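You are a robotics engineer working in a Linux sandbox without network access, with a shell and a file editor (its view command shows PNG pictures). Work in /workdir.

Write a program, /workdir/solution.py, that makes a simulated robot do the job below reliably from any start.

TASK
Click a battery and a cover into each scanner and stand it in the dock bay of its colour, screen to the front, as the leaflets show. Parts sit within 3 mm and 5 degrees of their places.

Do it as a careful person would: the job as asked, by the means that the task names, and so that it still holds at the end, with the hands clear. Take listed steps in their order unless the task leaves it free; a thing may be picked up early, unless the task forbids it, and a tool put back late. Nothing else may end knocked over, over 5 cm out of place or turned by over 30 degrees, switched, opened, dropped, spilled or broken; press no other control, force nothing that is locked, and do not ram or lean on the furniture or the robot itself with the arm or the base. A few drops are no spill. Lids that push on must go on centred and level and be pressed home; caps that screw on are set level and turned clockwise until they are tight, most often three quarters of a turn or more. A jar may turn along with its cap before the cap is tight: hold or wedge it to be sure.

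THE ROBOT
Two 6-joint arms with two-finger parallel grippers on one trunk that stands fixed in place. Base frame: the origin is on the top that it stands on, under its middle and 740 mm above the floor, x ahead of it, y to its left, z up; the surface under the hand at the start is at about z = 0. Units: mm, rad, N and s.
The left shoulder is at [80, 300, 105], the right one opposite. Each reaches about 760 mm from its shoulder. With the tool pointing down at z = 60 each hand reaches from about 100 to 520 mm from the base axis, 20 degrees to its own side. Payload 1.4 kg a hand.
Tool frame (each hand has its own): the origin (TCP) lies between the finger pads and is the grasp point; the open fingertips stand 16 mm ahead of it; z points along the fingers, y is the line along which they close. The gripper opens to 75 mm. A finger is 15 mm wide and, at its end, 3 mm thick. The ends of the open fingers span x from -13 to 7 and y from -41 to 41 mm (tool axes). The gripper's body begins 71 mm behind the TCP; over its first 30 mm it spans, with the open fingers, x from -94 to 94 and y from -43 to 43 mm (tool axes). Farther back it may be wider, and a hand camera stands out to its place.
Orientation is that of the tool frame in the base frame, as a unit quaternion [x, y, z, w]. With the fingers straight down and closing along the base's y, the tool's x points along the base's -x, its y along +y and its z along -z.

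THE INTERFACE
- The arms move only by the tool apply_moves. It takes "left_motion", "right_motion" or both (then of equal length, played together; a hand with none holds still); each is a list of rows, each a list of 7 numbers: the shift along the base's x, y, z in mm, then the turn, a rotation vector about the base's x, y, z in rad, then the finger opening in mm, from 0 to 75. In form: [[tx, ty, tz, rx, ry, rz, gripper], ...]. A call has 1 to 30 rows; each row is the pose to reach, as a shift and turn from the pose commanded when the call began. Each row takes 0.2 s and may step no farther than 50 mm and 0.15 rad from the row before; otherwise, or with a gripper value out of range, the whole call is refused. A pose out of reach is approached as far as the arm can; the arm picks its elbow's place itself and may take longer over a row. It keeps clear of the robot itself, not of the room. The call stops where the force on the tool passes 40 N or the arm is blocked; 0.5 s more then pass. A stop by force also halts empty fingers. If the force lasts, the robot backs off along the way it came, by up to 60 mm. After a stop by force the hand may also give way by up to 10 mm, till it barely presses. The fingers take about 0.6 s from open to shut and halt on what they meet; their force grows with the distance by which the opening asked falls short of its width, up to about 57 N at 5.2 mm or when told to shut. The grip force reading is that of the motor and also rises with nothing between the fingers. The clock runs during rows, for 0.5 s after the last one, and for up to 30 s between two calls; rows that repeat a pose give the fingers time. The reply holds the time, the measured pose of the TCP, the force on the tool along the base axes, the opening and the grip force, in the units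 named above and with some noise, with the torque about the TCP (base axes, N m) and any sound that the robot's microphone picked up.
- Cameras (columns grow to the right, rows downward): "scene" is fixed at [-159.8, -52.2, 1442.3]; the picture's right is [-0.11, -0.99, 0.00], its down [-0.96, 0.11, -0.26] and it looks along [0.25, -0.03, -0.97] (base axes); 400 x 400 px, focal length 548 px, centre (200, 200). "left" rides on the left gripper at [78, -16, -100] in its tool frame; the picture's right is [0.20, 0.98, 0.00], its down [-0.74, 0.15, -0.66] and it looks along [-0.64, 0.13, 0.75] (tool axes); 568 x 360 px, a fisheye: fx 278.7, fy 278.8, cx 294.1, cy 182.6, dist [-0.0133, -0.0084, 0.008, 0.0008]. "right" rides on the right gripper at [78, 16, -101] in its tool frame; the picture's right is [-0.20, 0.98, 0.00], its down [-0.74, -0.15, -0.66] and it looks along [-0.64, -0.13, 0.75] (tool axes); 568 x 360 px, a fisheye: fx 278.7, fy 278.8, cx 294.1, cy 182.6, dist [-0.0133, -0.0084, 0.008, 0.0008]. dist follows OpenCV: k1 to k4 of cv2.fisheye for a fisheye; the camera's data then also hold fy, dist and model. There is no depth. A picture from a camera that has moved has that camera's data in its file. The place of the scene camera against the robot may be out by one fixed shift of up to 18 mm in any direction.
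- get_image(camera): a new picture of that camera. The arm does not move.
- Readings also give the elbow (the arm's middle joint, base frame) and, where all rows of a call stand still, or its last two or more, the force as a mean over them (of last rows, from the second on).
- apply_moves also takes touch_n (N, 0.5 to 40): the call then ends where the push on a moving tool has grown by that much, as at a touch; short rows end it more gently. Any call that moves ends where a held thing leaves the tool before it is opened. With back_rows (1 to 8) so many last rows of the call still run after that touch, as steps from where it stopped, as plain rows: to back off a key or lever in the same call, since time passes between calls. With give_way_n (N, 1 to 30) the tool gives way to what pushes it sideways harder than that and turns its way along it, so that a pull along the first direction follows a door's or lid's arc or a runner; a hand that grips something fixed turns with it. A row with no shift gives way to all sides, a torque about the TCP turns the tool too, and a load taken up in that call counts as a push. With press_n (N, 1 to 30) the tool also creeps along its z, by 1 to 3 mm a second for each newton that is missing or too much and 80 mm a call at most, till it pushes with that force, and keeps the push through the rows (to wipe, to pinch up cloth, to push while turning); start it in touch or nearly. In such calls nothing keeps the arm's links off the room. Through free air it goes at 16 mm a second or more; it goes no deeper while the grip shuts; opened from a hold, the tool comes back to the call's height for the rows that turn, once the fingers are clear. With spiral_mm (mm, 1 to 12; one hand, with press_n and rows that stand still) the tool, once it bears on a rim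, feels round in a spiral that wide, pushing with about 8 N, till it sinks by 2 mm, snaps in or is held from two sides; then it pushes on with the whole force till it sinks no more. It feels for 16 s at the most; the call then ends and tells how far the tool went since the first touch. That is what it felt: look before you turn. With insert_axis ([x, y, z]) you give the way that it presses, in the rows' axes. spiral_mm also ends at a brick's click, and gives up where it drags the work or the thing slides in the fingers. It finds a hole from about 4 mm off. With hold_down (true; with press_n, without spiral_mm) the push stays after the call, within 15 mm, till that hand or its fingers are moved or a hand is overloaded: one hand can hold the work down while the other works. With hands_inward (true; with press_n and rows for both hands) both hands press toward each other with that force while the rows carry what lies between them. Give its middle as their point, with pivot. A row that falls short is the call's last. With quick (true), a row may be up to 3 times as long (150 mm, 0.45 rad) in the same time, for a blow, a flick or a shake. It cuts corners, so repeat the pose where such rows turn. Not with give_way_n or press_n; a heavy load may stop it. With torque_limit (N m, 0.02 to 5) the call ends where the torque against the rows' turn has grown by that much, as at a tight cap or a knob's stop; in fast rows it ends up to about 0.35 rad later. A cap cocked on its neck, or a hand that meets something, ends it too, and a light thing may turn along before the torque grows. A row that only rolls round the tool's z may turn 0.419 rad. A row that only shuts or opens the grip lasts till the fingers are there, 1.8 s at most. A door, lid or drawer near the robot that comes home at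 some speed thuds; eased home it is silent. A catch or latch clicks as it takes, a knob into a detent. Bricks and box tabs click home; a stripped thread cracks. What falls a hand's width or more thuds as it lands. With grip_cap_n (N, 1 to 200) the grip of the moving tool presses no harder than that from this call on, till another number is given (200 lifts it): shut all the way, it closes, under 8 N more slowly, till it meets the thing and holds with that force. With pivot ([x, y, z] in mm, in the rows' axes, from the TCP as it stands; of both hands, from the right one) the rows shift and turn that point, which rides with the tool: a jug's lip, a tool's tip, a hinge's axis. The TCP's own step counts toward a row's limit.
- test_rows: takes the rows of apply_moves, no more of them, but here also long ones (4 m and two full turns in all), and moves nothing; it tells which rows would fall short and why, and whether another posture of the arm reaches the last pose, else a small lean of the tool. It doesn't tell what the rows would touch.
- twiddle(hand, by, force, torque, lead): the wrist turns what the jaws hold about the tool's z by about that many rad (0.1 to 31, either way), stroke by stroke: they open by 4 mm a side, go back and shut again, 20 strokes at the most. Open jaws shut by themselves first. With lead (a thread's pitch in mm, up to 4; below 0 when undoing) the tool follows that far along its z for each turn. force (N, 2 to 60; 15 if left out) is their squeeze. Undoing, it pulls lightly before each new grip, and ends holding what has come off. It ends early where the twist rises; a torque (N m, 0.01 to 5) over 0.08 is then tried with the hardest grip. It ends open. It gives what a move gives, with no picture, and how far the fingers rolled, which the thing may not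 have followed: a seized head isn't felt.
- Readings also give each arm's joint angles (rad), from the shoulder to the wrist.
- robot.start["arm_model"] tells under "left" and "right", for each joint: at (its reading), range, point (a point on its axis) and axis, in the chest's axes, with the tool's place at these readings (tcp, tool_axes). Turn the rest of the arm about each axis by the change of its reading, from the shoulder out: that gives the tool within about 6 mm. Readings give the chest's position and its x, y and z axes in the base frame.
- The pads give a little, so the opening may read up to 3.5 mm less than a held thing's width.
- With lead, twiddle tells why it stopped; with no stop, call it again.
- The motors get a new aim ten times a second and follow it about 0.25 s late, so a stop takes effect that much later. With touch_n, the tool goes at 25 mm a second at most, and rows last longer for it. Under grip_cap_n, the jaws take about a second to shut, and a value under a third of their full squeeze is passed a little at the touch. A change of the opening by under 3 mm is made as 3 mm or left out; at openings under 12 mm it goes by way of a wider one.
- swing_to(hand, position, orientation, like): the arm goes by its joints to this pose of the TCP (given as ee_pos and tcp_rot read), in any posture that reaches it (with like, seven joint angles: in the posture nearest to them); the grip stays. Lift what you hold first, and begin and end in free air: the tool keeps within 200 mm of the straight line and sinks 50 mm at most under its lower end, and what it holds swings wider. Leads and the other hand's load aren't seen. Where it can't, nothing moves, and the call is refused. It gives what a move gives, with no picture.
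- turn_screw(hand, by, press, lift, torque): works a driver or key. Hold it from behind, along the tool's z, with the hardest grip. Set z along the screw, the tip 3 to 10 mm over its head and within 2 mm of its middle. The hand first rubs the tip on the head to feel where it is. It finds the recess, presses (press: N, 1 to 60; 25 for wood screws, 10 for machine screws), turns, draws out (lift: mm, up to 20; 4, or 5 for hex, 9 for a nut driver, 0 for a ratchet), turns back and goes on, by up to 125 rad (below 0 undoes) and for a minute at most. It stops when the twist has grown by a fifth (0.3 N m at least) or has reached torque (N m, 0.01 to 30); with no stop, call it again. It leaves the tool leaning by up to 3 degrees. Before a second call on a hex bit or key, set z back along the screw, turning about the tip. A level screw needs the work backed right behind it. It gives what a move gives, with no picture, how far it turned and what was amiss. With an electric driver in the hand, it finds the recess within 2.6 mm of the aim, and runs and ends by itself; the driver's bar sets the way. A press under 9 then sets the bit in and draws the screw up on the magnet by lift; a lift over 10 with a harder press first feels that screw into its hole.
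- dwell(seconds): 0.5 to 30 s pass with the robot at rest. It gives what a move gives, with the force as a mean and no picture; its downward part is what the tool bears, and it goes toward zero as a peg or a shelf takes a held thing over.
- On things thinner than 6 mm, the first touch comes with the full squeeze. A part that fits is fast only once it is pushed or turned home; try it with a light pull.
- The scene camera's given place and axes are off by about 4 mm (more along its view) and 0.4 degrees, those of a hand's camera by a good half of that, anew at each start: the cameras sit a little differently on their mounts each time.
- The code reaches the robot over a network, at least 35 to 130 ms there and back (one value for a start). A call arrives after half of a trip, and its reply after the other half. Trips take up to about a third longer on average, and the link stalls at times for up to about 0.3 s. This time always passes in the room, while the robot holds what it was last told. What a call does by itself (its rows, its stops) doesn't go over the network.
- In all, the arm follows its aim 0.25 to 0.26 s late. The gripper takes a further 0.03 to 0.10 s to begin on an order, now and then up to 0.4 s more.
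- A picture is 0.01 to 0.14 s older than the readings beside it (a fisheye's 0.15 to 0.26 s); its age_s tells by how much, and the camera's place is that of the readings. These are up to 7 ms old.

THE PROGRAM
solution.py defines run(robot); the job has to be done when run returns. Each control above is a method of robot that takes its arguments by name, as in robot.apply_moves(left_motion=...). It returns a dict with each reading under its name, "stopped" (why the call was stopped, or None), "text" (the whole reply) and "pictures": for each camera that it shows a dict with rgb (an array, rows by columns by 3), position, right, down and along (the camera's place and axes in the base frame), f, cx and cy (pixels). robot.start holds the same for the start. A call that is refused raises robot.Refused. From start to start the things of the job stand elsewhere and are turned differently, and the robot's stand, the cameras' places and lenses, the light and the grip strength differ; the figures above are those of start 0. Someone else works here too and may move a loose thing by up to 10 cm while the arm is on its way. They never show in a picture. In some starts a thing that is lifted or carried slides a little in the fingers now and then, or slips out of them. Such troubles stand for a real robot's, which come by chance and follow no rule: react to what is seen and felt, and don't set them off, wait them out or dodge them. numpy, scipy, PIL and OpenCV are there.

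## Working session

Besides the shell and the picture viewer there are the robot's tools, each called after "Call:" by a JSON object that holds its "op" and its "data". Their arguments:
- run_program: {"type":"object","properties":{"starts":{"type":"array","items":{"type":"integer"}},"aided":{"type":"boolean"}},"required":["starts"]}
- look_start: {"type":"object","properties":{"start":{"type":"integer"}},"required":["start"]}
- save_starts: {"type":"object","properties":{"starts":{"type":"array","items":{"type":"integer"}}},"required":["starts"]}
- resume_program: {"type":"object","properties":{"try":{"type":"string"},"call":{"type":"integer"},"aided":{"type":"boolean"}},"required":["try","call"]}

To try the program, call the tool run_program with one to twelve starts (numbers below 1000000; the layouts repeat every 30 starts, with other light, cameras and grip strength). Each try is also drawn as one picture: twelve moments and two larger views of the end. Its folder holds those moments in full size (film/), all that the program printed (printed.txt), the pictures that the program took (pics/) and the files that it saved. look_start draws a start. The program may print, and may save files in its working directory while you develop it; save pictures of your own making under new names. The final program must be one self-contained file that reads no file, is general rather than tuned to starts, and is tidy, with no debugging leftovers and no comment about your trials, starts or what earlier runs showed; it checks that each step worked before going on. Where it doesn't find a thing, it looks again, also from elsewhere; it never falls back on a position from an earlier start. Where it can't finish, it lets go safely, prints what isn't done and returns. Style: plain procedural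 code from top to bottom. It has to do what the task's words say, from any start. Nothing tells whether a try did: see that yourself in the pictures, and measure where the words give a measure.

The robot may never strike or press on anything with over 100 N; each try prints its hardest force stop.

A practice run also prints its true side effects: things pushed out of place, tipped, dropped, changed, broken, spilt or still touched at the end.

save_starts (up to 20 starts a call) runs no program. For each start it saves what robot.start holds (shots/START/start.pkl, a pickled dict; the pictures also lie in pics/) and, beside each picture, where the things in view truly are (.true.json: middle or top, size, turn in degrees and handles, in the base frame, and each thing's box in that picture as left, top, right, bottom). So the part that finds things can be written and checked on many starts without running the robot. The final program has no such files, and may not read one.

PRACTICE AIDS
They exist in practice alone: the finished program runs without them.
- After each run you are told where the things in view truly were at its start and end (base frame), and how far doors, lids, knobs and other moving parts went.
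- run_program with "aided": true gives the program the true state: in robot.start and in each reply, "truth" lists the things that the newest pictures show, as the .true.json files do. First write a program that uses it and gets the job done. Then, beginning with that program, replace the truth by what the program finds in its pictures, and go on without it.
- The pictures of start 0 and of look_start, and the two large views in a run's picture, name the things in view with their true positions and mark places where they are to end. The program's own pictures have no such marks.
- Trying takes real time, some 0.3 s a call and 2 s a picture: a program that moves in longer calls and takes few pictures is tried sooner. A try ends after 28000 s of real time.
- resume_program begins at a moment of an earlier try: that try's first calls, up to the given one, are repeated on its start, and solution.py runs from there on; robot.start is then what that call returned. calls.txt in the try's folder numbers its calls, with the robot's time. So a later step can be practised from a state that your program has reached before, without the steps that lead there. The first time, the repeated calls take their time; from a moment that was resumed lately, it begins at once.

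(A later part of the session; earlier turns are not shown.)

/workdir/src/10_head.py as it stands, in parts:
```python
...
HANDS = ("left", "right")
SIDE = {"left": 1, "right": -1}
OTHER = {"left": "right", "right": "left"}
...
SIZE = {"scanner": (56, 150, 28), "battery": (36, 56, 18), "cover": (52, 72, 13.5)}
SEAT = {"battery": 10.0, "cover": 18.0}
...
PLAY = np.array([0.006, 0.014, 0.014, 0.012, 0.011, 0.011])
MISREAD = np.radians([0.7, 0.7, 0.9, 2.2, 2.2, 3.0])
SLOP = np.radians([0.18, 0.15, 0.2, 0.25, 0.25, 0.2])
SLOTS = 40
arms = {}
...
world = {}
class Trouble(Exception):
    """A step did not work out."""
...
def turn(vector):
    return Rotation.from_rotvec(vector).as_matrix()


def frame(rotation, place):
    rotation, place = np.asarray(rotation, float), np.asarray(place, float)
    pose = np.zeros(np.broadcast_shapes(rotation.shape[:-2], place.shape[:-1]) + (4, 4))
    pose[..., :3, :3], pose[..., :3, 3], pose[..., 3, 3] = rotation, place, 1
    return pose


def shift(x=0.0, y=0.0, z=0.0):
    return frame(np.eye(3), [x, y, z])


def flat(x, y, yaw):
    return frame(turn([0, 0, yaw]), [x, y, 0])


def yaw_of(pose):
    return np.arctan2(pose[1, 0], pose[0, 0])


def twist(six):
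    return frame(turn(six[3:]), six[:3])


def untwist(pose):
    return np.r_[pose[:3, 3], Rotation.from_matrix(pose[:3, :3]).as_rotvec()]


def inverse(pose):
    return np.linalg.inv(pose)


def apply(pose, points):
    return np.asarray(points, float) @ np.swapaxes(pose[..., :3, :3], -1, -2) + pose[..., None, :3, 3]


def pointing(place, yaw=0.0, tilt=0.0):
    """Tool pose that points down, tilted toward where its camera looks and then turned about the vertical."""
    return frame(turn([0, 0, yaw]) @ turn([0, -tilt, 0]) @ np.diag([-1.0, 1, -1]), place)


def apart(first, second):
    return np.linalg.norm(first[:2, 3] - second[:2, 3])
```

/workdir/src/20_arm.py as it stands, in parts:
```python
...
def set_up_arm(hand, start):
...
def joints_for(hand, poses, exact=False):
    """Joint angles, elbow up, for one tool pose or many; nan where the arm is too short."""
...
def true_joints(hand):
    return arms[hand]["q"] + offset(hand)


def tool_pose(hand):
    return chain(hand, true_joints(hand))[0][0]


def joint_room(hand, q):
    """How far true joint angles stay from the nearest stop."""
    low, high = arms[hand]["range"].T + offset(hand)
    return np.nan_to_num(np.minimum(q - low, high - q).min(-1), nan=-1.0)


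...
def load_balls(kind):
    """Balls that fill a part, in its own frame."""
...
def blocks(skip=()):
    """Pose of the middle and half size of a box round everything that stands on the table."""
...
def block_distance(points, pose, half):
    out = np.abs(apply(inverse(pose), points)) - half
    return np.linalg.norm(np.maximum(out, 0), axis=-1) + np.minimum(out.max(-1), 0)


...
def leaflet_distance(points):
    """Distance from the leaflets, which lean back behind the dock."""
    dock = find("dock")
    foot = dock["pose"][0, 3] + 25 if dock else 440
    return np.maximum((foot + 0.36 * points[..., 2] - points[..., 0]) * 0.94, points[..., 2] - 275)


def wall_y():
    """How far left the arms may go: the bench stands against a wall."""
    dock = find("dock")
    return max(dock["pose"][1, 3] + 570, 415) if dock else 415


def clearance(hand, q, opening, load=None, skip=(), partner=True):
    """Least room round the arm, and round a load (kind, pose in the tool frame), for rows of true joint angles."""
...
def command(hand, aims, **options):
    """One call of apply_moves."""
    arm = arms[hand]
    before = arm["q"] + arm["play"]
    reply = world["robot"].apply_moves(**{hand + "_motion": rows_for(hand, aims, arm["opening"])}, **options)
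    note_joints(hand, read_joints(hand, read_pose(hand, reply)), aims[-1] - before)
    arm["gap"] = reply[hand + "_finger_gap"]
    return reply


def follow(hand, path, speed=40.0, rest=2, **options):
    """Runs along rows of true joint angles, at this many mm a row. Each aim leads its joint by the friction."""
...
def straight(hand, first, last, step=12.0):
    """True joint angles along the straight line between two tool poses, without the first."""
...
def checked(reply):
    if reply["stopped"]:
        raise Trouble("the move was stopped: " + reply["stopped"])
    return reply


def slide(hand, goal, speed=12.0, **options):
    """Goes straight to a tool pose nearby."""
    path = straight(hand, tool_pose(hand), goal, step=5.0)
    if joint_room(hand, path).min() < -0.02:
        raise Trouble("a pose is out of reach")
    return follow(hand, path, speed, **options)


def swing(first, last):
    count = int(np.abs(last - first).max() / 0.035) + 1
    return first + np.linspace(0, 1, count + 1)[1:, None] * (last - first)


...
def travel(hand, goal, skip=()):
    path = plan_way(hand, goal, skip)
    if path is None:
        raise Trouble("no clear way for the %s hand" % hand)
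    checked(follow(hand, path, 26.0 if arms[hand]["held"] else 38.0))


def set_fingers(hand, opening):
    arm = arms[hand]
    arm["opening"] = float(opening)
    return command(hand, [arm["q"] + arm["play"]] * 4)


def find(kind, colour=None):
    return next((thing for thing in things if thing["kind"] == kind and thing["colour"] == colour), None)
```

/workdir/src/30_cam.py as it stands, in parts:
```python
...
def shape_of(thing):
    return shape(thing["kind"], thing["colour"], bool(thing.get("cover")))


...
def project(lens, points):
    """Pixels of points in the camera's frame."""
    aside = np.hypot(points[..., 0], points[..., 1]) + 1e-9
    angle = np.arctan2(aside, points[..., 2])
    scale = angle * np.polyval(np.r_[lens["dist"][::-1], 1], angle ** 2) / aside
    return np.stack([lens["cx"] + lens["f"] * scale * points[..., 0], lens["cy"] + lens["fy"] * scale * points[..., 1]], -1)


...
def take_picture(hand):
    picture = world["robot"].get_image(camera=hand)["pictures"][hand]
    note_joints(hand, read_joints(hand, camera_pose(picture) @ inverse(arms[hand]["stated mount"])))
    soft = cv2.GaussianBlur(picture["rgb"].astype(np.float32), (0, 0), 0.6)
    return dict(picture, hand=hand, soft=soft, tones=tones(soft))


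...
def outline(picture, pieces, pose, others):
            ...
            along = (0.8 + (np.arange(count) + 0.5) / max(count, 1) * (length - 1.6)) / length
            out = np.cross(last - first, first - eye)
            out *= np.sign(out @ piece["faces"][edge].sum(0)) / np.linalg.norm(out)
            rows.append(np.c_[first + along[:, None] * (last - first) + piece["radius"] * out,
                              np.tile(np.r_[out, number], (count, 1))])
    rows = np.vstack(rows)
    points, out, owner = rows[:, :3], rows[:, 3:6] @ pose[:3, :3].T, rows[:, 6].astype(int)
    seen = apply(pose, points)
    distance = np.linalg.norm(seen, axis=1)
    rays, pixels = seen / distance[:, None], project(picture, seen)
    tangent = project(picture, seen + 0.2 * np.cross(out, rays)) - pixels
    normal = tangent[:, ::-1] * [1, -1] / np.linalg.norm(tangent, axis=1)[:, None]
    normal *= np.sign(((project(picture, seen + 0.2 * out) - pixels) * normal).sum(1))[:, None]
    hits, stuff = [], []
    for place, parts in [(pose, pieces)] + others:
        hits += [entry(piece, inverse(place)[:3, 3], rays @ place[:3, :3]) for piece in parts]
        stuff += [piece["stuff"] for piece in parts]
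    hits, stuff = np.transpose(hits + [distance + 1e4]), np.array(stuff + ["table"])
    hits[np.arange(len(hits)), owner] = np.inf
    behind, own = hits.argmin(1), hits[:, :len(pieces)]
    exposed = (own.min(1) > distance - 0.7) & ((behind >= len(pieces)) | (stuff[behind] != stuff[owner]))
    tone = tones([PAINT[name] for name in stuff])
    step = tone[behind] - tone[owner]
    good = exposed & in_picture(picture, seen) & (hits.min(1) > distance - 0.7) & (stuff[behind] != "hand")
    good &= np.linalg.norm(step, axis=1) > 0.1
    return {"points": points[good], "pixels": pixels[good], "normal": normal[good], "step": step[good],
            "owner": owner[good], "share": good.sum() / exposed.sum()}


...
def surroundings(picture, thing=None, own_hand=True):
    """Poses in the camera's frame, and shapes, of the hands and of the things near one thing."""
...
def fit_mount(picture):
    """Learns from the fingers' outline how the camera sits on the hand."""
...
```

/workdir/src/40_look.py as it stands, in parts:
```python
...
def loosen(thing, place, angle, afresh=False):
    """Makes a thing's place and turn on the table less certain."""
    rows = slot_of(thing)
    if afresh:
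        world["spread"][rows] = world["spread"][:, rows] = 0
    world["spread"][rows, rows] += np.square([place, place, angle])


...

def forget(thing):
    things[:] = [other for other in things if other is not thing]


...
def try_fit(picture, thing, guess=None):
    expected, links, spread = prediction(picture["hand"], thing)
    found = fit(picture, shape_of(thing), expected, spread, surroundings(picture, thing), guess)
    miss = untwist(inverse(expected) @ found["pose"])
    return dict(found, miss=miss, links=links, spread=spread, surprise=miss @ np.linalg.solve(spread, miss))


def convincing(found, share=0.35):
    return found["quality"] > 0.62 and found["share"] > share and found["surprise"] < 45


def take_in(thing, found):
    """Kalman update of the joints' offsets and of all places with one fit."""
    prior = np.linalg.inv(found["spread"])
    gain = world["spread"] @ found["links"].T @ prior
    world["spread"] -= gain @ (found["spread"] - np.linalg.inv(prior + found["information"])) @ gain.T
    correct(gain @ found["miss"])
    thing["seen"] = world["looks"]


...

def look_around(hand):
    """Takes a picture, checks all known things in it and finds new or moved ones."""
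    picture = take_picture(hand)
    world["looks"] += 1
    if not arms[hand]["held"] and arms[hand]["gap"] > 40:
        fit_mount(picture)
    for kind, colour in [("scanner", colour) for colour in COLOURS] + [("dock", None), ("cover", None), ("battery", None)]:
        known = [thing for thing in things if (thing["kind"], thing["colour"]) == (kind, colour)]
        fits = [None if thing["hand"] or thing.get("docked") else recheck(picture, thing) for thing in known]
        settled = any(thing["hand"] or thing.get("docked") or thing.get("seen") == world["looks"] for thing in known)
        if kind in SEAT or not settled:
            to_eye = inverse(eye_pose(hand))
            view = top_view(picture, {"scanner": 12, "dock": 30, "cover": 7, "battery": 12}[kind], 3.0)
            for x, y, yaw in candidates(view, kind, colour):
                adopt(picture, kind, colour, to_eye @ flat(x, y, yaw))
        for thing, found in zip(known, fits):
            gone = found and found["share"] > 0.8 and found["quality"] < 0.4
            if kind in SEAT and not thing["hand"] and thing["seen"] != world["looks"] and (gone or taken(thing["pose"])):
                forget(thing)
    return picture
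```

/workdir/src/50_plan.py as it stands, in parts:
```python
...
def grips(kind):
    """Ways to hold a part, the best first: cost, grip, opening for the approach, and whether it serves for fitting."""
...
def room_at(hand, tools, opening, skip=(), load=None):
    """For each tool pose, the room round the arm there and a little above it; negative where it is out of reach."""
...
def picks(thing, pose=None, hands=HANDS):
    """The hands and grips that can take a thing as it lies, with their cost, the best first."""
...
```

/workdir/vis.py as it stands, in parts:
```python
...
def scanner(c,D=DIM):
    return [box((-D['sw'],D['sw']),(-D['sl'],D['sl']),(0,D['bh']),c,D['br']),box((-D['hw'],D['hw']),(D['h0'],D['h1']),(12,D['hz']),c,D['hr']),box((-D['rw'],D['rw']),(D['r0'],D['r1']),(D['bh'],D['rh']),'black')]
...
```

```bash
cd /workdir && python3 - <<'E'
p='/workdir/src/20_arm.py'; s=open(p).read()
s=s.replace('''    arm["gap"] = reply[hand + "_finger_gap"]
    return reply
''','''    arm["gap"] = reply[hand + "_finger_gap"]
    if reply["stopped"] and "measured one" in reply["stopped"]:
        arm["play"] = np.zeros(6)
    return reply
''')
s=s.replace('''def swing(first''','''def nudge(hand, goal, within):
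    """Works the joints against their friction till the readings put the tool within some mm of a pose nearby."""
    arm, boost = arms[hand], np.zeros(6)
    for _ in range(6):
        if distance(tool_pose(hand), goal) < within:
            return
        before = arm["q"]
        step = joints_for(hand, goal, exact=True) - true_joints(hand)
        wanted = np.abs(step) > within * SENSE
        lead = np.sign(step) * (np.maximum(np.sign(step) * arm["play"], 0.6 * PLAY) + boost)
        checked(command(hand, [before + np.where(wanted, step + lead, arm["play"])] * 2))
        boost = 0.12 * PLAY * (wanted & (np.abs(arm["q"] - before) < 0.2 * np.abs(step)))


def swing(first''')
open(p,'w').write(s)
p='/workdir/src/10_head.py'; s=open(p).read()
s=s.replace('MISREAD =','SENSE = np.array([0.0012, 0.0012, 0.0015, 0.002, 0.0025, 0.008])\nMISREAD =')
s=s.replace('''def apart(first''','''def distance(first, second):
    """How far two poses differ, in mm at the ends of a small part."""
    return np.linalg.norm(untwist(inverse(first) @ second) * [1, 1, 1, 30, 30, 30])


def apart(first''')
open(p,'w').write(s)
p='/workdir/src/30_cam.py'; s=open(p).read()
s=s.replace('distance = np.linalg.norm(seen, axis=1)','depth = np.linalg.norm(seen, axis=1)').replace('seen / distance[:, None]','seen / depth[:, None]').replace('[distance + 1e4]','[depth + 1e4]').replace('> distance - 0.7','> depth - 0.7')
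open(p,'w').write(s)
p='/workdir/src/40_look.py'; s=open(p).read()
s=s.replace('''def look_around(hand):
    """Takes a picture, checks all known things in it and finds new or moved ones."""
    picture = take_picture(hand)
    world["looks"] += 1
    if not arms[hand]["held"] and arms[hand]["gap"] > 40:
        fit_mount(picture)
''','''def grip_spread(grip, slid, rolled):
    """Covariance, in a held part's frame, of a grip that may have slid and rolled between the pads."""
    causes = np.kron(np.eye(2), grip[:3, :3].T)
    causes[:3, 3:] = grip[:3, :3].T @ np.cross(np.eye(3), grip[:3, 3] - [0, 0, 10]).T
    causes = causes * [slid, 0.3, slid, 0.004 + rolled / 10, rolled, 0.004 + rolled / 10]
    return causes @ causes.T


def check_hold(picture):
    """Fits the held part's pose in the fingers."""
    arm = arms[picture["hand"]]
    thing, to_eye = arm["held"], inverse(arm["mount"])
    tries = [(thing["taken as"], 0.8, 0.015, 0)] + [(thing["grip"], 4, 0.12, roll) for roll in (0, 0.15, -0.15, 0.3, -0.3)]
    for grip, slid, rolled, roll in tries:
        spread = grip_spread(grip, slid, rolled)
        guess = to_eye @ shift(z=10) @ twist([0, 0, 0, 0, roll, 0]) @ shift(z=-10) @ thing["grip"]
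        found = fit(picture, shape_of(thing), to_eye @ grip, spread, surroundings(picture, thing), guess, (14, 8, 4, 2))
        miss = untwist(inverse(to_eye @ grip) @ found["pose"])
        if found["quality"] > 0.62 and miss @ np.linalg.solve(spread, miss) < 30:
            thing["grip"] = arm["mount"] @ found["pose"]
            thing["pose"] = tool_pose(picture["hand"]) @ thing["grip"]
            if slid > 1:
                thing["taken as"] = thing["grip"]
            return
    raise Trouble("the %s is not seen in the fingers" % thing["kind"])


def look_at(hand, target):
    """Takes a picture and fits the held part and the target. Looks round the picture where the target has moved."""
    picture = take_picture(hand)
    if arms[hand]["held"]:
        check_hold(picture)
    if target["kind"] != "dock":
        loosen(target, 0.6, 0.006)
    found = try_fit(picture, target)
    if convincing(found, 0.2):
        return take_in(target, found)
    if not target["hand"]:
        survey(picture)
    if target["seen"] != world["looks"]:
        lose(target)


def lose(thing):
    thing["lost"] = True
    raise Trouble("the %s is not where it was" % thing["kind"])


def look_around(hand):
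    picture = take_picture(hand)
    if arms[hand]["held"]:
        check_hold(picture)
    elif arms[hand]["gap"] > 40:
        fit_mount(picture)
    survey(picture)


def survey(picture):
    """Checks all known things in a picture, and finds new or moved ones."""
    hand = picture["hand"]
''')
s=s.replace('''                forget(thing)
    return picture
''','''                forget(thing)
''')
s=s.replace('''    thing["seen"] = world["looks"]
''','''    thing.update(seen=world["looks"], lost=False)
''')
open(p,'w').write(s)
p='/workdir/src/30_cam.py'; s=open(p).read()
s=s.replace('''    soft = cv2.Gauss''','''    world["looks"] += 1
    soft = cv2.Gauss''')
open(p,'w').write(s)
E
cat >> src/50_plan.py <<'E'
def seat_of(scanner_pose, kind):
    return scanner_pose @ shift(z=SEAT[kind])


def fitting_ways(scanner, kind):
    """The hands and grips with which a part can be put into a scanner as it lies."""
    seat = seat_of(scanner["pose"], kind)
    turns = (0, np.pi) if kind == "cover" else (0,)
    return [(hand, way) for hand in HANDS for way in grips(kind) if way["fits"] and any(
        room_at(hand, seat @ flat(0, 0, yaw) @ inverse(way["grip"]), way["width"] + 10, [scanner])[0] > 2.5 for yaw in turns)]


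def table_spots(xs, ys, yaws):
    x, y, yaw = [part.ravel() for part in np.meshgrid(xs, ys, np.radians(yaws))]
    return frame(turn(np.outer(yaw, [0, 0, 1])), np.c_[x, y, 0 * x])


def room_on_table(thing, spots, skip=()):
    """For each spot, how far a thing that lay there would stay from everything else."""
    balls = load_balls(thing["kind"])
    centres = apply(spots, balls[:, :3])
    gaps = [block_distance(centres, *block) for block in blocks([thing, *skip])]
    gaps += [np.linalg.norm(centres[..., :2], axis=-1) - 110, leaflet_distance(centres) - 30, wall_y() - 120 - centres[..., 1]]
    gaps += [np.linalg.norm(centres[..., :2] - arms[hand]["point"][0, :2], axis=-1) - 130 for hand in HANDS]
    return (np.min(gaps, 0) - balls[:, 3]).min(1)


def plan_move(thing, spots, costs):
    """The hand, grip and spot that bring a thing to a cheap one of these spots, or else a good step toward it."""
    options = picks(thing)
    free = room_on_table(thing, spots)
    costs = np.where(free > 12, costs + np.maximum(0, 25 - free) / 8, np.inf)
    if not options or not np.isfinite(costs).any():
        return []
    goal = spots[costs.argmin()]
    for direct in (True, False):
        if not direct:
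            spots = table_spots(range(170, 381, 30), range(-420, 421, 35), range(0, 360, 20))
            free = room_on_table(thing, spots)
            turned = np.abs(np.angle((spots[:, 0, 0] + 1j * spots[:, 1, 0]) / (goal[0, 0] + 1j * goal[1, 0])))
            costs = np.where(free > 22, np.linalg.norm(spots[:, :2, 3] - goal[:2, 3], axis=1) / 50 + 2 * turned, np.inf)
        order = np.argsort(costs)[:min(np.isfinite(costs).sum(), 1200)]
        plans = []
        for cost, hand, way in options[:12]:
            tools = spots[order] @ inverse(way["grip"])
            near = np.flatnonzero(joint_room(hand, joints_for(hand, tools)) > 0.12)[:150]
            fine = near[room_at(hand, tools[near], way["opening"], [thing]) > 6] if len(near) else near
            if len(fine):
                plans.append((cost + costs[order[fine[0]]], hand, way, spots[order[fine[0]]]))
        if plans:
            return [plan[1:] for plan in sorted(plans, key=lambda plan: plan[0])]
    return []


E
cat > src/60_act.py <<'E'
# ---------------------------------------------------------------- searching

def park(hand):
    """Takes a hand out of the other's way."""
    home = pointing([255, SIDE[hand] * 315, 165], 0, 0.1)
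    if distance(tool_pose(hand), home) > 30:
        travel(hand, home)


def go_to(hand, goal, skip=()):
    """Travels to a tool pose, with the other hand parked first where it is near."""
    other = OTHER[hand]
    if not arms[other]["held"] and (apart(tool_pose(other), goal) < 330 or SIDE[other] * tool_pose(other)[1, 3] < 150):
        if SIDE[other] * goal[1, 3] < 150:
            park(other)
    travel(hand, goal, skip)


def covered_by(hand, tools, cells):
    """For tool poses, which points on the table their camera shows well."""
    seen = apply(inverse(tools @ arms[hand]["mount"]), cells)
    column, row = np.moveaxis(project(world["lens"][hand], seen), -1, 0)
    return (seen[..., 2] > 0) & (np.abs(column - 290) < 205) & (row > 35) & (row < 140) & (np.linalg.norm(seen, axis=-1) < 400)


def search(done, near=None):
    """Looks from the places that show the most of the table not yet seen, till done() holds."""
    cells = table_spots(range(70, 471, 25), range(-600, 601, 25), [0])[:, :3, 3]
    unseen = np.ones(len(cells))
    if near is not None:
        unseen = 0.01 + np.exp(-0.5 * (np.linalg.norm(cells[:, :2] - near[:2, 3], axis=1) / 80) ** 2)
    views = table_spots(range(180, 381, 50), range(-520, 521, 65), range(-140, 141, 35)) @ pointing([0, 0, 150])
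    fresh = {hand: joint_room(hand, joints_for(hand, views)) > 0.07 for hand in HANDS}
    shown = {hand: covered_by(hand, views, cells) for hand in HANDS}
    for _ in range(24):
        if done():
            return True
        dock = find("dock")
        worth = unseen * (np.abs(cells[:, 1] - (dock["pose"][1, 3] if dock else 0)) < (470 if dock else 300))
        worth[cells[:, 0] > 380] *= 1 if dock else 3
        options = []
        for hand in (hand for hand in HANDS if not arms[hand]["held"]):
            usable = np.flatnonzero(fresh[hand] & (SIDE[hand] * views[:, 1, 3] > -20))
            q = joints_for(hand, views[usable])
            clear = clearance(hand, q, 75, partner=False) > 15
            gains = shown[hand][usable] @ worth * clear / (1 + 0.12 * np.abs(q - true_joints(hand)).max(1))
            options.append((gains.max(), hand, usable[gains.argmax()]))
        _, hand, best = max(options)
        fresh[hand][best] = False
        try:
            if arms[hand]["opening"] < 75:
                set_fingers(hand, 75)
            go_to(hand, views[best])
        except Trouble:
            continue
        look_around(hand)
        unseen[shown[hand][best]] *= 0.15
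    return done()


# ---------------------------------------------------------------- handling

def servo(hand, target, goal, within, tries=4):
    """Looks and corrects till the tool is within some mm of the pose that goal() gives."""
    for _ in range(tries):
        look_at(hand, target)
        miss = distance(tool_pose(hand), goal())
        if miss < within:
            return
        if miss > 25:
            raise Trouble("the %s has moved" % target["kind"])
        if miss > 5:
            checked(slide(hand, goal()))
        nudge(hand, goal(), 0.7 * within)


def close_on(hand, thing, width):
    """Shuts the fingers and, if they hold the thing, ties it to the hand."""
    grip = inverse(tool_pose(hand)) @ thing["pose"]
    set_fingers(hand, 0)
    if abs(arms[hand]["gap"] - width + 1.5) > 4:
        set_fingers(hand, min(75, width + 18))
        raise Trouble("the fingers missed the %s" % thing["kind"])
    across = max((sign * grip[:3, k] for k in (0, 1) for sign in (1, -1)), key=lambda axis: axis[1])
    grip = frame(turn(np.cross(across, [0, 1, 0])), [0, 0, 0]) @ grip
    grip = shift(y=-apply(grip, [[0, 0, 10]])[0, 1]) @ grip
    thing.update({"hand": hand, "grip": grip, "taken as": grip, "width": width})
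    arms[hand]["held"] = thing


def let_go(hand, opening):
    thing = arms[hand]["held"]
    thing["hand"] = arms[hand]["held"] = None
    set_fingers(hand, opening)
    return thing


def rise(hand, height):
    """Lifts the tool by up to this height, as far as the arm can."""
    path = straight(hand, tool_pose(hand), shift(z=height) @ tool_pose(hand), step=5.0)
    path = path[np.minimum.accumulate(joint_room(hand, path)) > -0.02]
    if len(path):
        checked(follow(hand, path, 14.0))


def pick_up(hand, thing, way):
    def above(height):
        return shift(z=height) @ thing["pose"] @ inverse(way["grip"])

    go_to(hand, above(35 + (thing["kind"] == "scanner") * 10))
    set_fingers(hand, way["opening"])
    look_around(hand)
    if not any(thing is other for other in things) or room_at(hand, above(0), way["opening"], [thing])[0] < 1:
        raise Trouble("the %s cannot be taken as planned" % thing["kind"])
    servo(hand, thing, lambda: above(30), 3)
    checked(slide(hand, above(0)))
    servo(hand, thing, lambda: above(0), 1.2, tries=2)
    close_on(hand, thing, way["width"])
    rise(hand, 35)
    check_hold(take_picture(hand))


def put_down(hand, spot):
    thing = arms[hand]["held"]

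    def above(height):
        return shift(z=height) @ spot @ inverse(thing["grip"])

    go_to(hand, above(35), [thing])
    look_around(hand)
    if room_on_table(thing, spot[None])[0] < 3:
        raise Trouble("the place for the %s is no longer free" % thing["kind"])
    checked(slide(hand, above(4)))
    nudge(hand, above(3), 1.5)
    checked(slide(hand, above(-1), 4.0))
    let_go(hand, min(75, thing["width"] + 14))
    thing["pose"] = flat(*thing["pose"][:2, 3], yaw_of(thing["pose"]))
    loosen(thing, 2.5, 0.04, afresh=True)
    rise(hand, 40)
    look_at(hand, thing)


E
cat > dev_log.py <<'E'


# ---- dev hooks
import pickle, copy, time, traceback, os
np.set_printoptions(precision=2, suppress=True, linewidth=200)
OUT = open('out.txt', 'w', buffering=1); DEPTH = [0]; CALLS = [0]; NOW = [0.]; LAST = {}
def say(*a): print(f'{CALLS[0]:4d} {NOW[0]:6.1f}', ' ' * DEPTH[0], *a, file=OUT)
def brief(a):
    if isinstance(a, dict): return (a.get('colour') or '') + a['kind'] + str(a['pose'][:2, 3].round()) if 'kind' in a else 'pic' if 'rgb' in a else 'way%.1f' % a.get('cost', 0)
    if isinstance(a, np.ndarray): return str(a[:3, 3].round()) if a.shape == (4, 4) else 'arr'
    return 'fn' if callable(a) else str(a)[:30] if not isinstance(a, (list, tuple)) else '[..]'
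def traced(name):
    f = globals()[name]
    def g(*a, **k):
        say(name, *map(brief, a)); DEPTH[0] += 1
        try: return f(*a, **k)
        except Trouble as e:
            if not hasattr(e, 'said'): say('TROUBLE', e); e.said = 1
            raise
        finally: DEPTH[0] -= 1
    globals()[name] = g
class Spy:
    def __init__(s, r): s.r = r; s.start = r.start; s.Refused = r.Refused
    def __getattr__(s, n):
        def f(**k):
            CALLS[0] += 1; r = getattr(s.r, n)(**k); NOW[0] = r.get('t', NOW[0])
            if 'truth' in r: LAST['truth'] = r['truth']
            if n == 'apply_moves':
                LAST['reply'] = r
                if r['stopped']: say('STOP', r['stopped'])
                for line in r['text'].split('\n'):
                    if any(w in line.lower() for w in ('sound', 'click', 'thud', 'heard')): say('SOUND', line)
            if n == 'test_rows':
                for key in r:
                    if 'fall short' in key: say('REFUSED', str(r[key])[:150])
            return r
        return f
_take = take_picture
def take_picture(hand):
    p = _take(hand); os.makedirs('snap', exist_ok=True)
    pickle.dump((hand, {k: v for k, v in p.items() if k not in ('soft', 'tones')}, arms, things, {k: v for k, v in world.items() if k not in ('robot', 'lens')}), open(f'snap/{CALLS[0]}.pkl', 'wb'))
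    return p
_fit = fit
def fit(picture, pieces, expected, spread, others, guess=None, reaches=(10, 6, 3, 2)):
    f = LAST['fit'] = _fit(picture, pieces, expected, spread, others, guess, reaches); return f
_look_at = look_at
def look_at(hand, target):
    b = inverse(tool_pose(hand)) @ target['pose']
    try: _look_at(hand, target)
    finally: say('look', brief(target), 'q%.2f s%.2f' % (LAST['fit']['quality'], LAST['fit']['share']), 'change', untwist(inverse(b) @ inverse(tool_pose(hand)) @ target['pose']) * [1, 1, 1, 57, 57, 57])
_hold = check_hold
def check_hold(picture):
    t = arms[picture['hand']]['held']; b = t['grip']
    try: _hold(picture)
    finally: say('hold', 'q%.2f s%.2f' % (LAST['fit']['quality'], LAST['fit']['share']), 'gap', arms[picture['hand']]['gap'], 'change', untwist(inverse(b) @ t['grip']) * [1, 1, 1, 57, 57, 57])
_nudge = nudge
def nudge(hand, goal, within):
    d, c = distance(tool_pose(hand), goal), CALLS[0]; _nudge(hand, goal, within)
    say('nudge %.1f -> %.1f in %d' % (d, distance(tool_pose(hand), goal), CALLS[0] - c), untwist(inverse(goal) @ tool_pose(hand)) * [1, 1, 1, 57, 57, 57])
_survey = survey
def survey(picture):
    n = len(things); _survey(picture)
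    say('survey', picture['hand'], n, '->', len(things), ''.join((t['colour'] or t['kind'].upper())[0] for t in things if t.get('seen') == world['looks']))
def setup(robot):
    world.update(robot=Spy(robot), spread=np.zeros((30 + 3 * SLOTS,) * 2), looks=0, lens=robot.start['pictures'])
    for h in HANDS: set_up_arm(h, robot.start)
for _n in 'search travel servo pick_up put_down close_on let_go'.split(): traced(_n)
E
cat > dev_x5.py <<'E'
def force(h): r=LAST['reply']; return np.array(r[h+'_contact_force'])
def tr(name):
    return [(t['centre'],t['yaw'],t.get('tilt')) for t in LAST.get('truth',[]) if name in t['name'] and abs(t['centre'][1]-world['sc']['pose'][1,3])<30 and abs(t['centre'][0]-world['sc']['pose'][0,3])<30]
def fit_part(hand,part,scanner):
    kind=part['kind']
    turns=[flat(0,0,y) for y in ((0,np.pi) if kind=='cover' else (0,))]
    T=max(turns,key=lambda T: joint_room(hand,joints_for(hand,seat_of(scanner['pose'],kind)@T@inverse(part['grip']))))
    def above(h): return shift(z=h)@seat_of(scanner['pose'],kind)@T@inverse(part['grip'])
    def rel(): return untwist(inverse(seat_of(scanner['pose'],kind)@T)@tool_pose(hand)@part['grip'])*[1,1,1,57,57,57]
    go_to(hand,above(35))
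    servo(hand,scanner,lambda:above(30),3)
    checked(slide(hand,above(14)))
    servo(hand,scanner,lambda:above(13),0.7,tries=5)
    say('rel',rel(),force(hand))
    for h in (10,7,4,1.5,0,-2,-4):
        slide(hand,above(h),4.0); f=force(hand); look_at(hand,scanner); say('h',h,'rel',rel(),'F',f,tr(kind),tr('parcel scanner'))
    let_go(hand,part['width']+10); forget(part); scanner[kind]=True
    rise(hand,20); look_at(hand,scanner); say(tr(kind),tr('parcel scanner'))
    set_fingers(hand,0)
    top=SEAT[kind]+SIZE[kind][2]
    yaw=np.pi/2 if (inverse(scanner['pose'])@tool_pose(hand))[1,0]<0 else -np.pi/2
    def press(h): return scanner['pose']@pointing([0,0,top+17+h],yaw)
    servo(hand,scanner,lambda:press(6),1.5)
    for h in (2,0,-2,-4,-6,-8,-10,-13,-16):
        r=slide(hand,press(h),4.0); say('press',h,untwist(inverse(press(0))@tool_pose(hand))*[1,1,1,57,57,57],force(hand))
        if r['stopped'] or 'click' in r['text']: say(r['text']); break
    rise(hand,30); set_fingers(hand,60); look_at(hand,scanner); say(tr(kind),tr('parcel scanner'))
def run(robot):
    setup(robot)
    try:
        search(lambda: len(things)>=13)
        sc=world['sc']=min([t for t in things if t['kind']=='scanner'],key=lambda t:abs(t['pose'][1,3]))
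        for kind in ('battery','cover'):
            W=fitting_ways(sc,kind)
            O=sorted([(c,h,w,t) for t in things if t['kind']==kind for c,h,w in picks(t) if any(h==a and w is b for a,b in W)],key=lambda o:o[0])
            c,h,w,t=O[0]
            pick_up(h,t,w); fit_part(h,t,sc)
    except Exception: traceback.print_exc(file=OUT)
E
cat src/*.py dev_log.py dev_x5.py > solution.py; python3 -c "import solution"
```

```text
(no output)
```

Call:
{"op": "run_program", "data": {"starts": [7], "aided": true}}

```text
start 7: the program ran to its end; ended at 95 s after 105 calls; force stops 1, the hardest at 40 N; side effects: scan battery0 is still touched; picture: runs/009_start7/film.png
truly, at the start (base frame, mm): parcel scanner middle [269.0, -10.0, 14.0], turned -81.0 degrees; parcel scanner middle [318.0, -208.0, 14.0], turned -83.0 degrees; parcel scanner middle [274.0, 107.0, 14.0], turned -100.0 degrees; parcel scanner middle [294.0, -109.0, 14.0], turned -84.0 degrees; scanner battery middle [245.0, 188.0, 9.0], turned -87.0 degrees; battery cover middle [216.0, -305.0, 7.0], turned -120.0 degrees; scanner battery middle [162.0, 213.0, 9.0], turned 166.0 degrees; battery cover middle [229.0, -436.0, 7.0], turned -68.0 degrees; scanner battery middle [446.0, 252.0, 9.0], turned 86.0 degrees; battery cover middle [371.0, -323.0, 7.0], turned -108.0 degrees; scanner battery middle [349.0, 304.0, 9.0], turned -67.0 degrees; battery cover middle [391.0, -450.0, 7.0], turned -84.0 degrees; leaflet middle [604.0, -297.0, 133.0], turned -90.0 degrees; leaflet middle [612.0, 187.0, 133.0], turned -91.0 degrees; trial parcel middle [795.0, 248.0, 25.0], turned 98.0 degrees; trial parcel middle [803.0, 406.0, 88.0], turned 97.0 degrees
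truly, at the end (base frame, mm): parcel scanner middle [270.0, -28.0, 14.0], turned -81.0 degrees; parcel scanner middle [318.0, -208.0, 14.0], turned -83.0 degrees; parcel scanner middle [274.0, 107.0, 14.0], turned -100.0 degrees; parcel scanner middle [294.0, -109.0, 14.0], turned -84.0 degrees; scanner battery middle [270.0, -28.0, 19.0], turned -81.0 degrees; battery cover middle [216.0, -305.0, 7.0], turned -120.0 degrees; scanner battery middle [162.0, 213.0, 9.0], turned 166.0 degrees; battery cover middle [229.0, -436.0, 7.0], turned -68.0 degrees; scanner battery middle [446.0, 252.0, 9.0], turned 86.0 degrees; battery cover middle [371.0, -323.0, 7.0], turned -108.0 degrees; scanner battery middle [349.0, 304.0, 9.0], turned -67.0 degrees; battery cover middle [391.0, -450.0, 7.0], turned -84.0 degrees; leaflet middle [612.0, 187.0, 133.0], turned -91.0 degrees; leaflet middle [604.0, -297.0, 133.0], turned -90.0 degrees
```

```bash
cd /workdir; cat runs/009_start7/out.txt | cut -c1-230
```

```text
   0    0.0  search fn
   0    0.0   travel left [330. 130. 150.] [..]
   3    2.4   survey left 0 -> 5 gDBBB
   3    2.4   travel left [255. 315. 165.]
   5    6.4   travel right [ 330. -260.  150.] [..]
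   8    8.6   survey right 5 -> 10 gDrybCC
   8    8.6   travel right [ 230. -325.  150.] [..]
  11   11.9   survey right 10 -> 11 DrybCCC
  11   11.9   travel left [230.  65. 150.] [..]
  14   15.3   survey left 11 -> 11 gDBBBrb
  14   15.3   travel left [280. 325. 150.] [..]
  17   18.9   survey left 11 -> 12 BB
  17   18.9   travel right [230. -65. 150.] [..]
  20   22.9   survey right 12 -> 12 gDBryb
  20   22.9   travel right [ 180. -455.  150.] [..]
  21   22.9    REFUSED row 21, 22, 23, 24 (row 21: joint 4, 6 at its end (1 is at the shoulder); short by 10.0 mm and 2.775 rad; another posture of the arm reaches the last 
  22   22.9    REFUSED row 21, 22, 23, 24 (row 21: joint 4, 6 at its end (1 is at the shoulder); short by 10.0 mm and 2.775 rad; another posture of the arm reaches the last 
  23   22.9    REFUSED row 21, 22, 23, 24 (row 21: joint 4, 6 at its end (1 is at the shoulder); short by 10.0 mm and 2.775 rad; another posture of the arm reaches the last 
  24   22.9    REFUSED row 21, 22, 23, 24 (row 21: joint 4, 6 at its end (1 is at the shoulder); short by 10.0 mm and 2.775 rad; another posture of the arm reaches the last 
  25   22.9    REFUSED row 21, 22, 23, 24 (row 21: joint 4 at its end (1 is at the shoulder); short by 17.0 mm and 3.386 rad; another posture of the arm reaches the last pos
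  26   22.9    REFUSED row 21, 22, 23, 24 (row 21: joint 4, 6 at its end (1 is at the shoulder); short by 11.0 mm and 2.845 rad; another posture of the arm reaches the last 
  27   22.9    REFUSED row 16 (row 16: joint 4 at its end (1 is at the shoulder); short by 37.0 mm and 5.027 rad; another posture of the arm reaches the last pose)
  28   22.9    REFUSED row 20, 21, 22, 23, 24 (row 20: joint 4 at its end (1 is at the shoulder); short by 13.0 mm and 4.084 rad; another posture of the arm reaches the last
  29   22.9    REFUSED row 20, 21, 22, 23, 24 (row 20: joint 4 at its end (1 is at the shoulder); short by 21.0 mm and 4.171 rad; another posture of the arm reaches the last
  30   22.9    REFUSED row 21, 22, 23, 24 (row 21: joint 4 at its end (1 is at the shoulder); short by 20.0 mm and 3.944 rad; another posture of the arm reaches the last pos
  31   22.9    REFUSED row 17 (row 17: joint 4 at its end (1 is at the shoulder); short by 49.0 mm and 5.044 rad; another posture of the arm reaches the last pose)
  31   22.9    TROUBLE no clear way for the right hand
  31   22.9   travel right [ 180. -455.  150.] [..]
  34   28.1   survey right 12 -> 13 CCCC
  34   28.1  pick_up left battery[244. 188.] way0.0
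  34   28.1   travel left [243. 188.  61.] [..]
  38   34.9   survey left 13 -> 13 gBr
  38   34.9   servo left battery[244. 187.] fn 3
  39   34.9    look battery[244. 188.] q0.74 s1.00 change [-0.11  0.11  0.13  0.01  0.02 -0.07]
  40   37.2    nudge 1.5 -> 1.5 in 0 [-0.81  1.26 -0.05 -0.35 -0.29 -0.1 ]
  41   37.2    look battery[244. 188.] q0.74 s1.00 change [ 0.13  0.51  0.53  0.16 -0.01 -0.01]
  42   38.9   servo left battery[244. 188.] fn 1.2
  43   38.9    look battery[244. 187.] q0.77 s1.00 change [ 0.81 -1.16 -0.   -0.18 -0.07  0.12]
  43   38.9   close_on left battery[244. 187.] 36
  46   42.1   hold q0.72 s0.72 gap 35.0 change [ 0.14  0.16 -0.22 -0.31 -0.01  0.1 ]
  46   42.1  travel left [267. -10.  71.] [..]
  48   44.8  servo left redscanner[269. -10.] fn 3
  49   44.8   hold q0.69 s0.72 gap 35.0 change [ 0.03 -0.07  0.08 -0.03 -0.02  0.03]
  49   44.8   look redscanner[269. -11.] q1.00 s0.49 change [ 1.65 -3.53  2.44 -0.2  -0.33 -0.16]
  50   45.9   nudge 4.0 -> 1.8 in 1 [ 0.13 -1.71  0.5   0.39 -0.   -0.06]
  51   45.9   hold q0.71 s0.72 gap 35.0 change [-0.   -0.06  0.09 -0.01  0.    0.  ]
  51   45.9   look redscanner[269. -11.] q1.00 s0.50 change [ 1.91 -0.07  0.81  0.01 -0.33  0.04]
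  52   47.4  servo left redscanner[269. -11.] fn 0.7
  53   47.4   hold q0.74 s0.72 gap 35.0 change [-0.06 -0.05  0.16  0.27  0.01 -0.07]
  53   47.4   look redscanner[269. -11.] q0.99 s0.52 change [-1.03 -0.26 -0.16  0.02 -0.01  0.01]
  58   52.3   nudge 4.2 -> 0.4 in 5 [-0.02 -0.24  0.25  0.03 -0.06 -0.05]
  59   52.3   hold q0.77 s0.72 gap 35.0 change [0.02 0.01 0.02 0.18 0.01 0.02]
  59   52.3   look redscanner[268. -11.] q0.99 s0.52 change [-0.25 -2.19  0.77 -0.07 -0.07 -0.27]
  63   56.5   nudge 2.4 -> 0.4 in 4 [ 0.04 -0.03  0.43  0.04  0.03  0.01]
  64   56.5   hold q0.76 s0.72 gap 35.0 change [ 0.04 -0.01 -0.11 -0.15 -0.01 -0.03]
  64   56.5   look redscanner[268. -11.] q1.00 s0.52 change [ 1.14 -0.23  1.28  0.07 -0.26  0.01]
  70   62.4   nudge 2.0 -> 1.4 in 6 [ 0.08 -1.39 -0.28  0.23 -0.04  0.2 ]
  71   62.4   hold q0.76 s0.72 gap 35.0 change [-0.05 -0.01  0.1   0.07 -0.    0.02]
  71   62.4   look redscanner[268. -11.] q0.99 s0.52 change [ 1.39 -1.02  0.65 -0.07 -0.16 -0.04]
  73   64.5   nudge 0.9 -> 0.5 in 2 [ 0.26  0.36 -0.14 -0.01  0.04  0.09]
  74   64.5   hold q0.75 s0.72 gap 35.0 change [ 0.01  0.   -0.05 -0.07 -0.   -0.02]
  74   64.5   look redscanner[268. -12.] q0.99 s0.53 change [ 0.27 -0.4   0.29 -0.04 -0.06  0.05]
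  74   64.5  rel [-0.6   0.11 12.8  -0.07  0.06 -0.17] [-2.6  2.6 -1.7]
  76   65.7  hold q0.77 s0.73 gap 35.0 change [-0.01  0.01 -0.05  0.05  0.01 -0.01]
  76   65.7  look redscanner[268. -12.] q1.00 s0.51 change [ 0.81  0.22  0.15  0.05 -0.12  0.51]
  76   65.7  h 10 rel [-0.11  0.01 10.07  0.1  -0.18 -0.51] F [0.6 0.5 0.2] [([269.0, -11.0, 29.0], -82.0, 0)] [([269.0, -11.0, 14.0], -81.0, 0)]
  78   67.0  hold q0.77 s0.73 gap 35.0 change [ 0.    0.   -0.01  0.02  0.   -0.  ]
  78   67.0  look redscanner[268. -12.] q1.00 s0.51 change [ 0.32 -0.15  0.25 -0.08 -0.01  0.11]
  78   67.0  h 7 rel [-0.08  0.02  9.77  0.12 -0.13 -0.23] F [-0.5  1.   2. ] [([269.0, -11.0, 29.0], -81.0, 0)] [([269.0, -11.0, 14.0], -81.0, 0)]
  80   68.5  hold q0.78 s0.73 gap 35.0 change [-0.01  0.03 -0.03  0.04  0.   -0.01]
  80   68.5  look redscanner[268. -12.] q1.00 s0.51 change [ 0.23 -0.11  0.27  0.03 -0.08 -0.04]
  80   68.5  h 4 rel [-0.08  0.05  8.66  0.18 -0.19 -0.23] F [0.5 0.2 2.8] [([269.0, -11.0, 28.0], -81.0, 0)] [([269.0, -11.0, 14.0], -81.0, 0)]
  82   70.0  hold q0.74 s0.65 gap 35.0 change [ 0.1  -0.38  0.27 -0.15  0.    0.06]
  82   70.0  look redscanner[269. -12.] q0.99 s0.54 change [-0.06  0.23  0.06 -0.03 -0.03  0.1 ]
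  82   70.0  h 1.5 rel [ 0.   -0.34  6.34 -0.04 -0.37 -0.11] F [1.7 0.2 6.3] [([269.0, -11.0, 25.0], -81.0, 0)] [([269.0, -11.0, 14.0], -81.0, 0)]
  84   71.5  hold q0.74 s0.64 gap 35.0 change [ 0.01 -0.    0.01 -0.01  0.    0.01]
  84   71.5  look redscanner[268. -12.] q1.00 s0.53 change [ 0.63 -0.82 -0.15  0.02 -0.12 -0.1 ]
  84   71.5  h 0 rel [ 0.05 -0.33  5.98  0.13 -0.31 -0.15] F [1.1 1.1 7.2] [([269.0, -11.0, 25.0], -81.0, 0)] [([269.0, -11.0, 14.0], -81.0, 0)]
  86   73.0  hold q0.74 s0.64 gap 35.0 change [ 0.02 -0.01  0.01  0.01 -0.    0.01]
  86   73.0  look redscanner[269. -12.] q0.99 s0.53 change [-0.01  0.38 -0.18  0.05 -0.09  0.11]
  86   73.0  h -2 rel [ 0.05 -0.3   5.38  0.1  -0.35 -0.1 ] F [ 1.   0.2 11. ] [([269.0, -11.0, 24.0], -81.0, 0)] [([269.0, -11.0, 14.0], -81.0, 0)]
  88   74.6  hold q0.74 s0.63 gap 35.0 change [-0.07  0.03 -0.02  0.02 -0.   -0.04]
  88   74.6  look redscanner[269. -12.] q0.95 s0.52 change [ 0.33 -0.25 -0.05  0.06 -0.09  0.05]
  88   74.6  h -4 rel [ 0.02 -0.31  4.52 -0.02 -0.49 -0.04] F [ 1.4  0.5 14.8] [([269.0, -11.0, 23.0], -81.0, 0)] [([269.0, -11.0, 14.0], -81.0, 0)]
  88   74.6  let_go left 46
  89   75.6   STOP stopped in row 1 (left hand): the force on the tool passed its limit at 40 N (the readings are from after the stop); the commanded pose is now the measured one
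  91   77.0  look redscanner[268. -12.] q0.83 s0.74 change [ 0.64 -0.77  2.2   0.   -0.19 -0.17]
  91   77.0  [([269.0, -11.0, 23.0], -81.0, 0)] [([269.0, -11.0, 14.0], -81.0, 0)]
  92   78.6  servo left redscanner[268. -12.] fn 1.5
  93   78.6   look redscanner[268. -12.] q0.87 s0.73 change [-0.59 -0.09  0.33  0.03  0.04 -0.07]
  94   79.8  press 2 [-0.16 -0.91 -3.72  0.29 -0.04  0.03] [ 1.5 -3.5  1.7]
  95   81.0  press 0 [-0.12 -1.05 -3.29  0.31 -0.15  0.03] [ 2.1 -2.2  5.5]
  96   82.4  press -2 [-0.64 -0.84 -3.11  0.31 -0.15 -0.08] [ 2.4 -2.   7. ]
  97   83.7  press -4 [-0.08 -1.1  -3.07  0.44 -0.14  0.03] [ 2.7 -2.   8.9]
  98   85.3  press -6 [-0.42 -0.66 -2.68  0.93 -0.34  0.03] [ 2.3 -1.  11.9]
  99   86.9  press -8 [ 0.72 -1.35 -1.82  0.95 -0.34  0.15] [ 0.2  0.6 13.9]
 100   88.4  press -10 [-0.17 -1.34 -0.93  1.17  0.03 -0.19] [ 0.6  1.6 15.8]
 101   90.2  SOUND heard: snap
 101   90.2  press -13 [ 0.86 -1.86  2.95  0.85  0.13 -0.06] [ 0.9  1.5 21.8]
 102   92.0  press -16 [ 0.71 -2.21  3.51  0.85  0.12  0.06] [ 0.5  2.3 24.3]
 105   95.3  survey left 12 -> 12 gybB
 105   95.3  look redscanner[269. -12.] q0.46 s0.37 change [ 0.85 -0.69 -0.27  0.02 -0.24 -0.08]
Traceback (most recent call last):
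  File "solution.py", line 1330, in run
    pick_up(h,t,w); fit_part(h,t,sc)
                    ~~~~~~~~^^^^^^^^
  File "solution.py", line 1320, in fit_part
    rise(hand,30); set_fingers(hand,60); look_at(hand,scanner); say(tr(kind),tr('parcel scanner'))
                                         ~~~~~~~^^^^^^^^^^^^^^
  File "solution.py", line 1275, in look_at
    try: _look_at(hand, target)
         ~~~~~~~~^^^^^^^^^^^^^^
  File "solution.py", line 944, in look_at
    lose(target)
    ~~~~^^^^^^^^
  File "solution.py", line 949, in lose
    raise Trouble("the %s is not where it was" % thing["kind"])
<run_path>.Trouble: the scanner is not where it was
```

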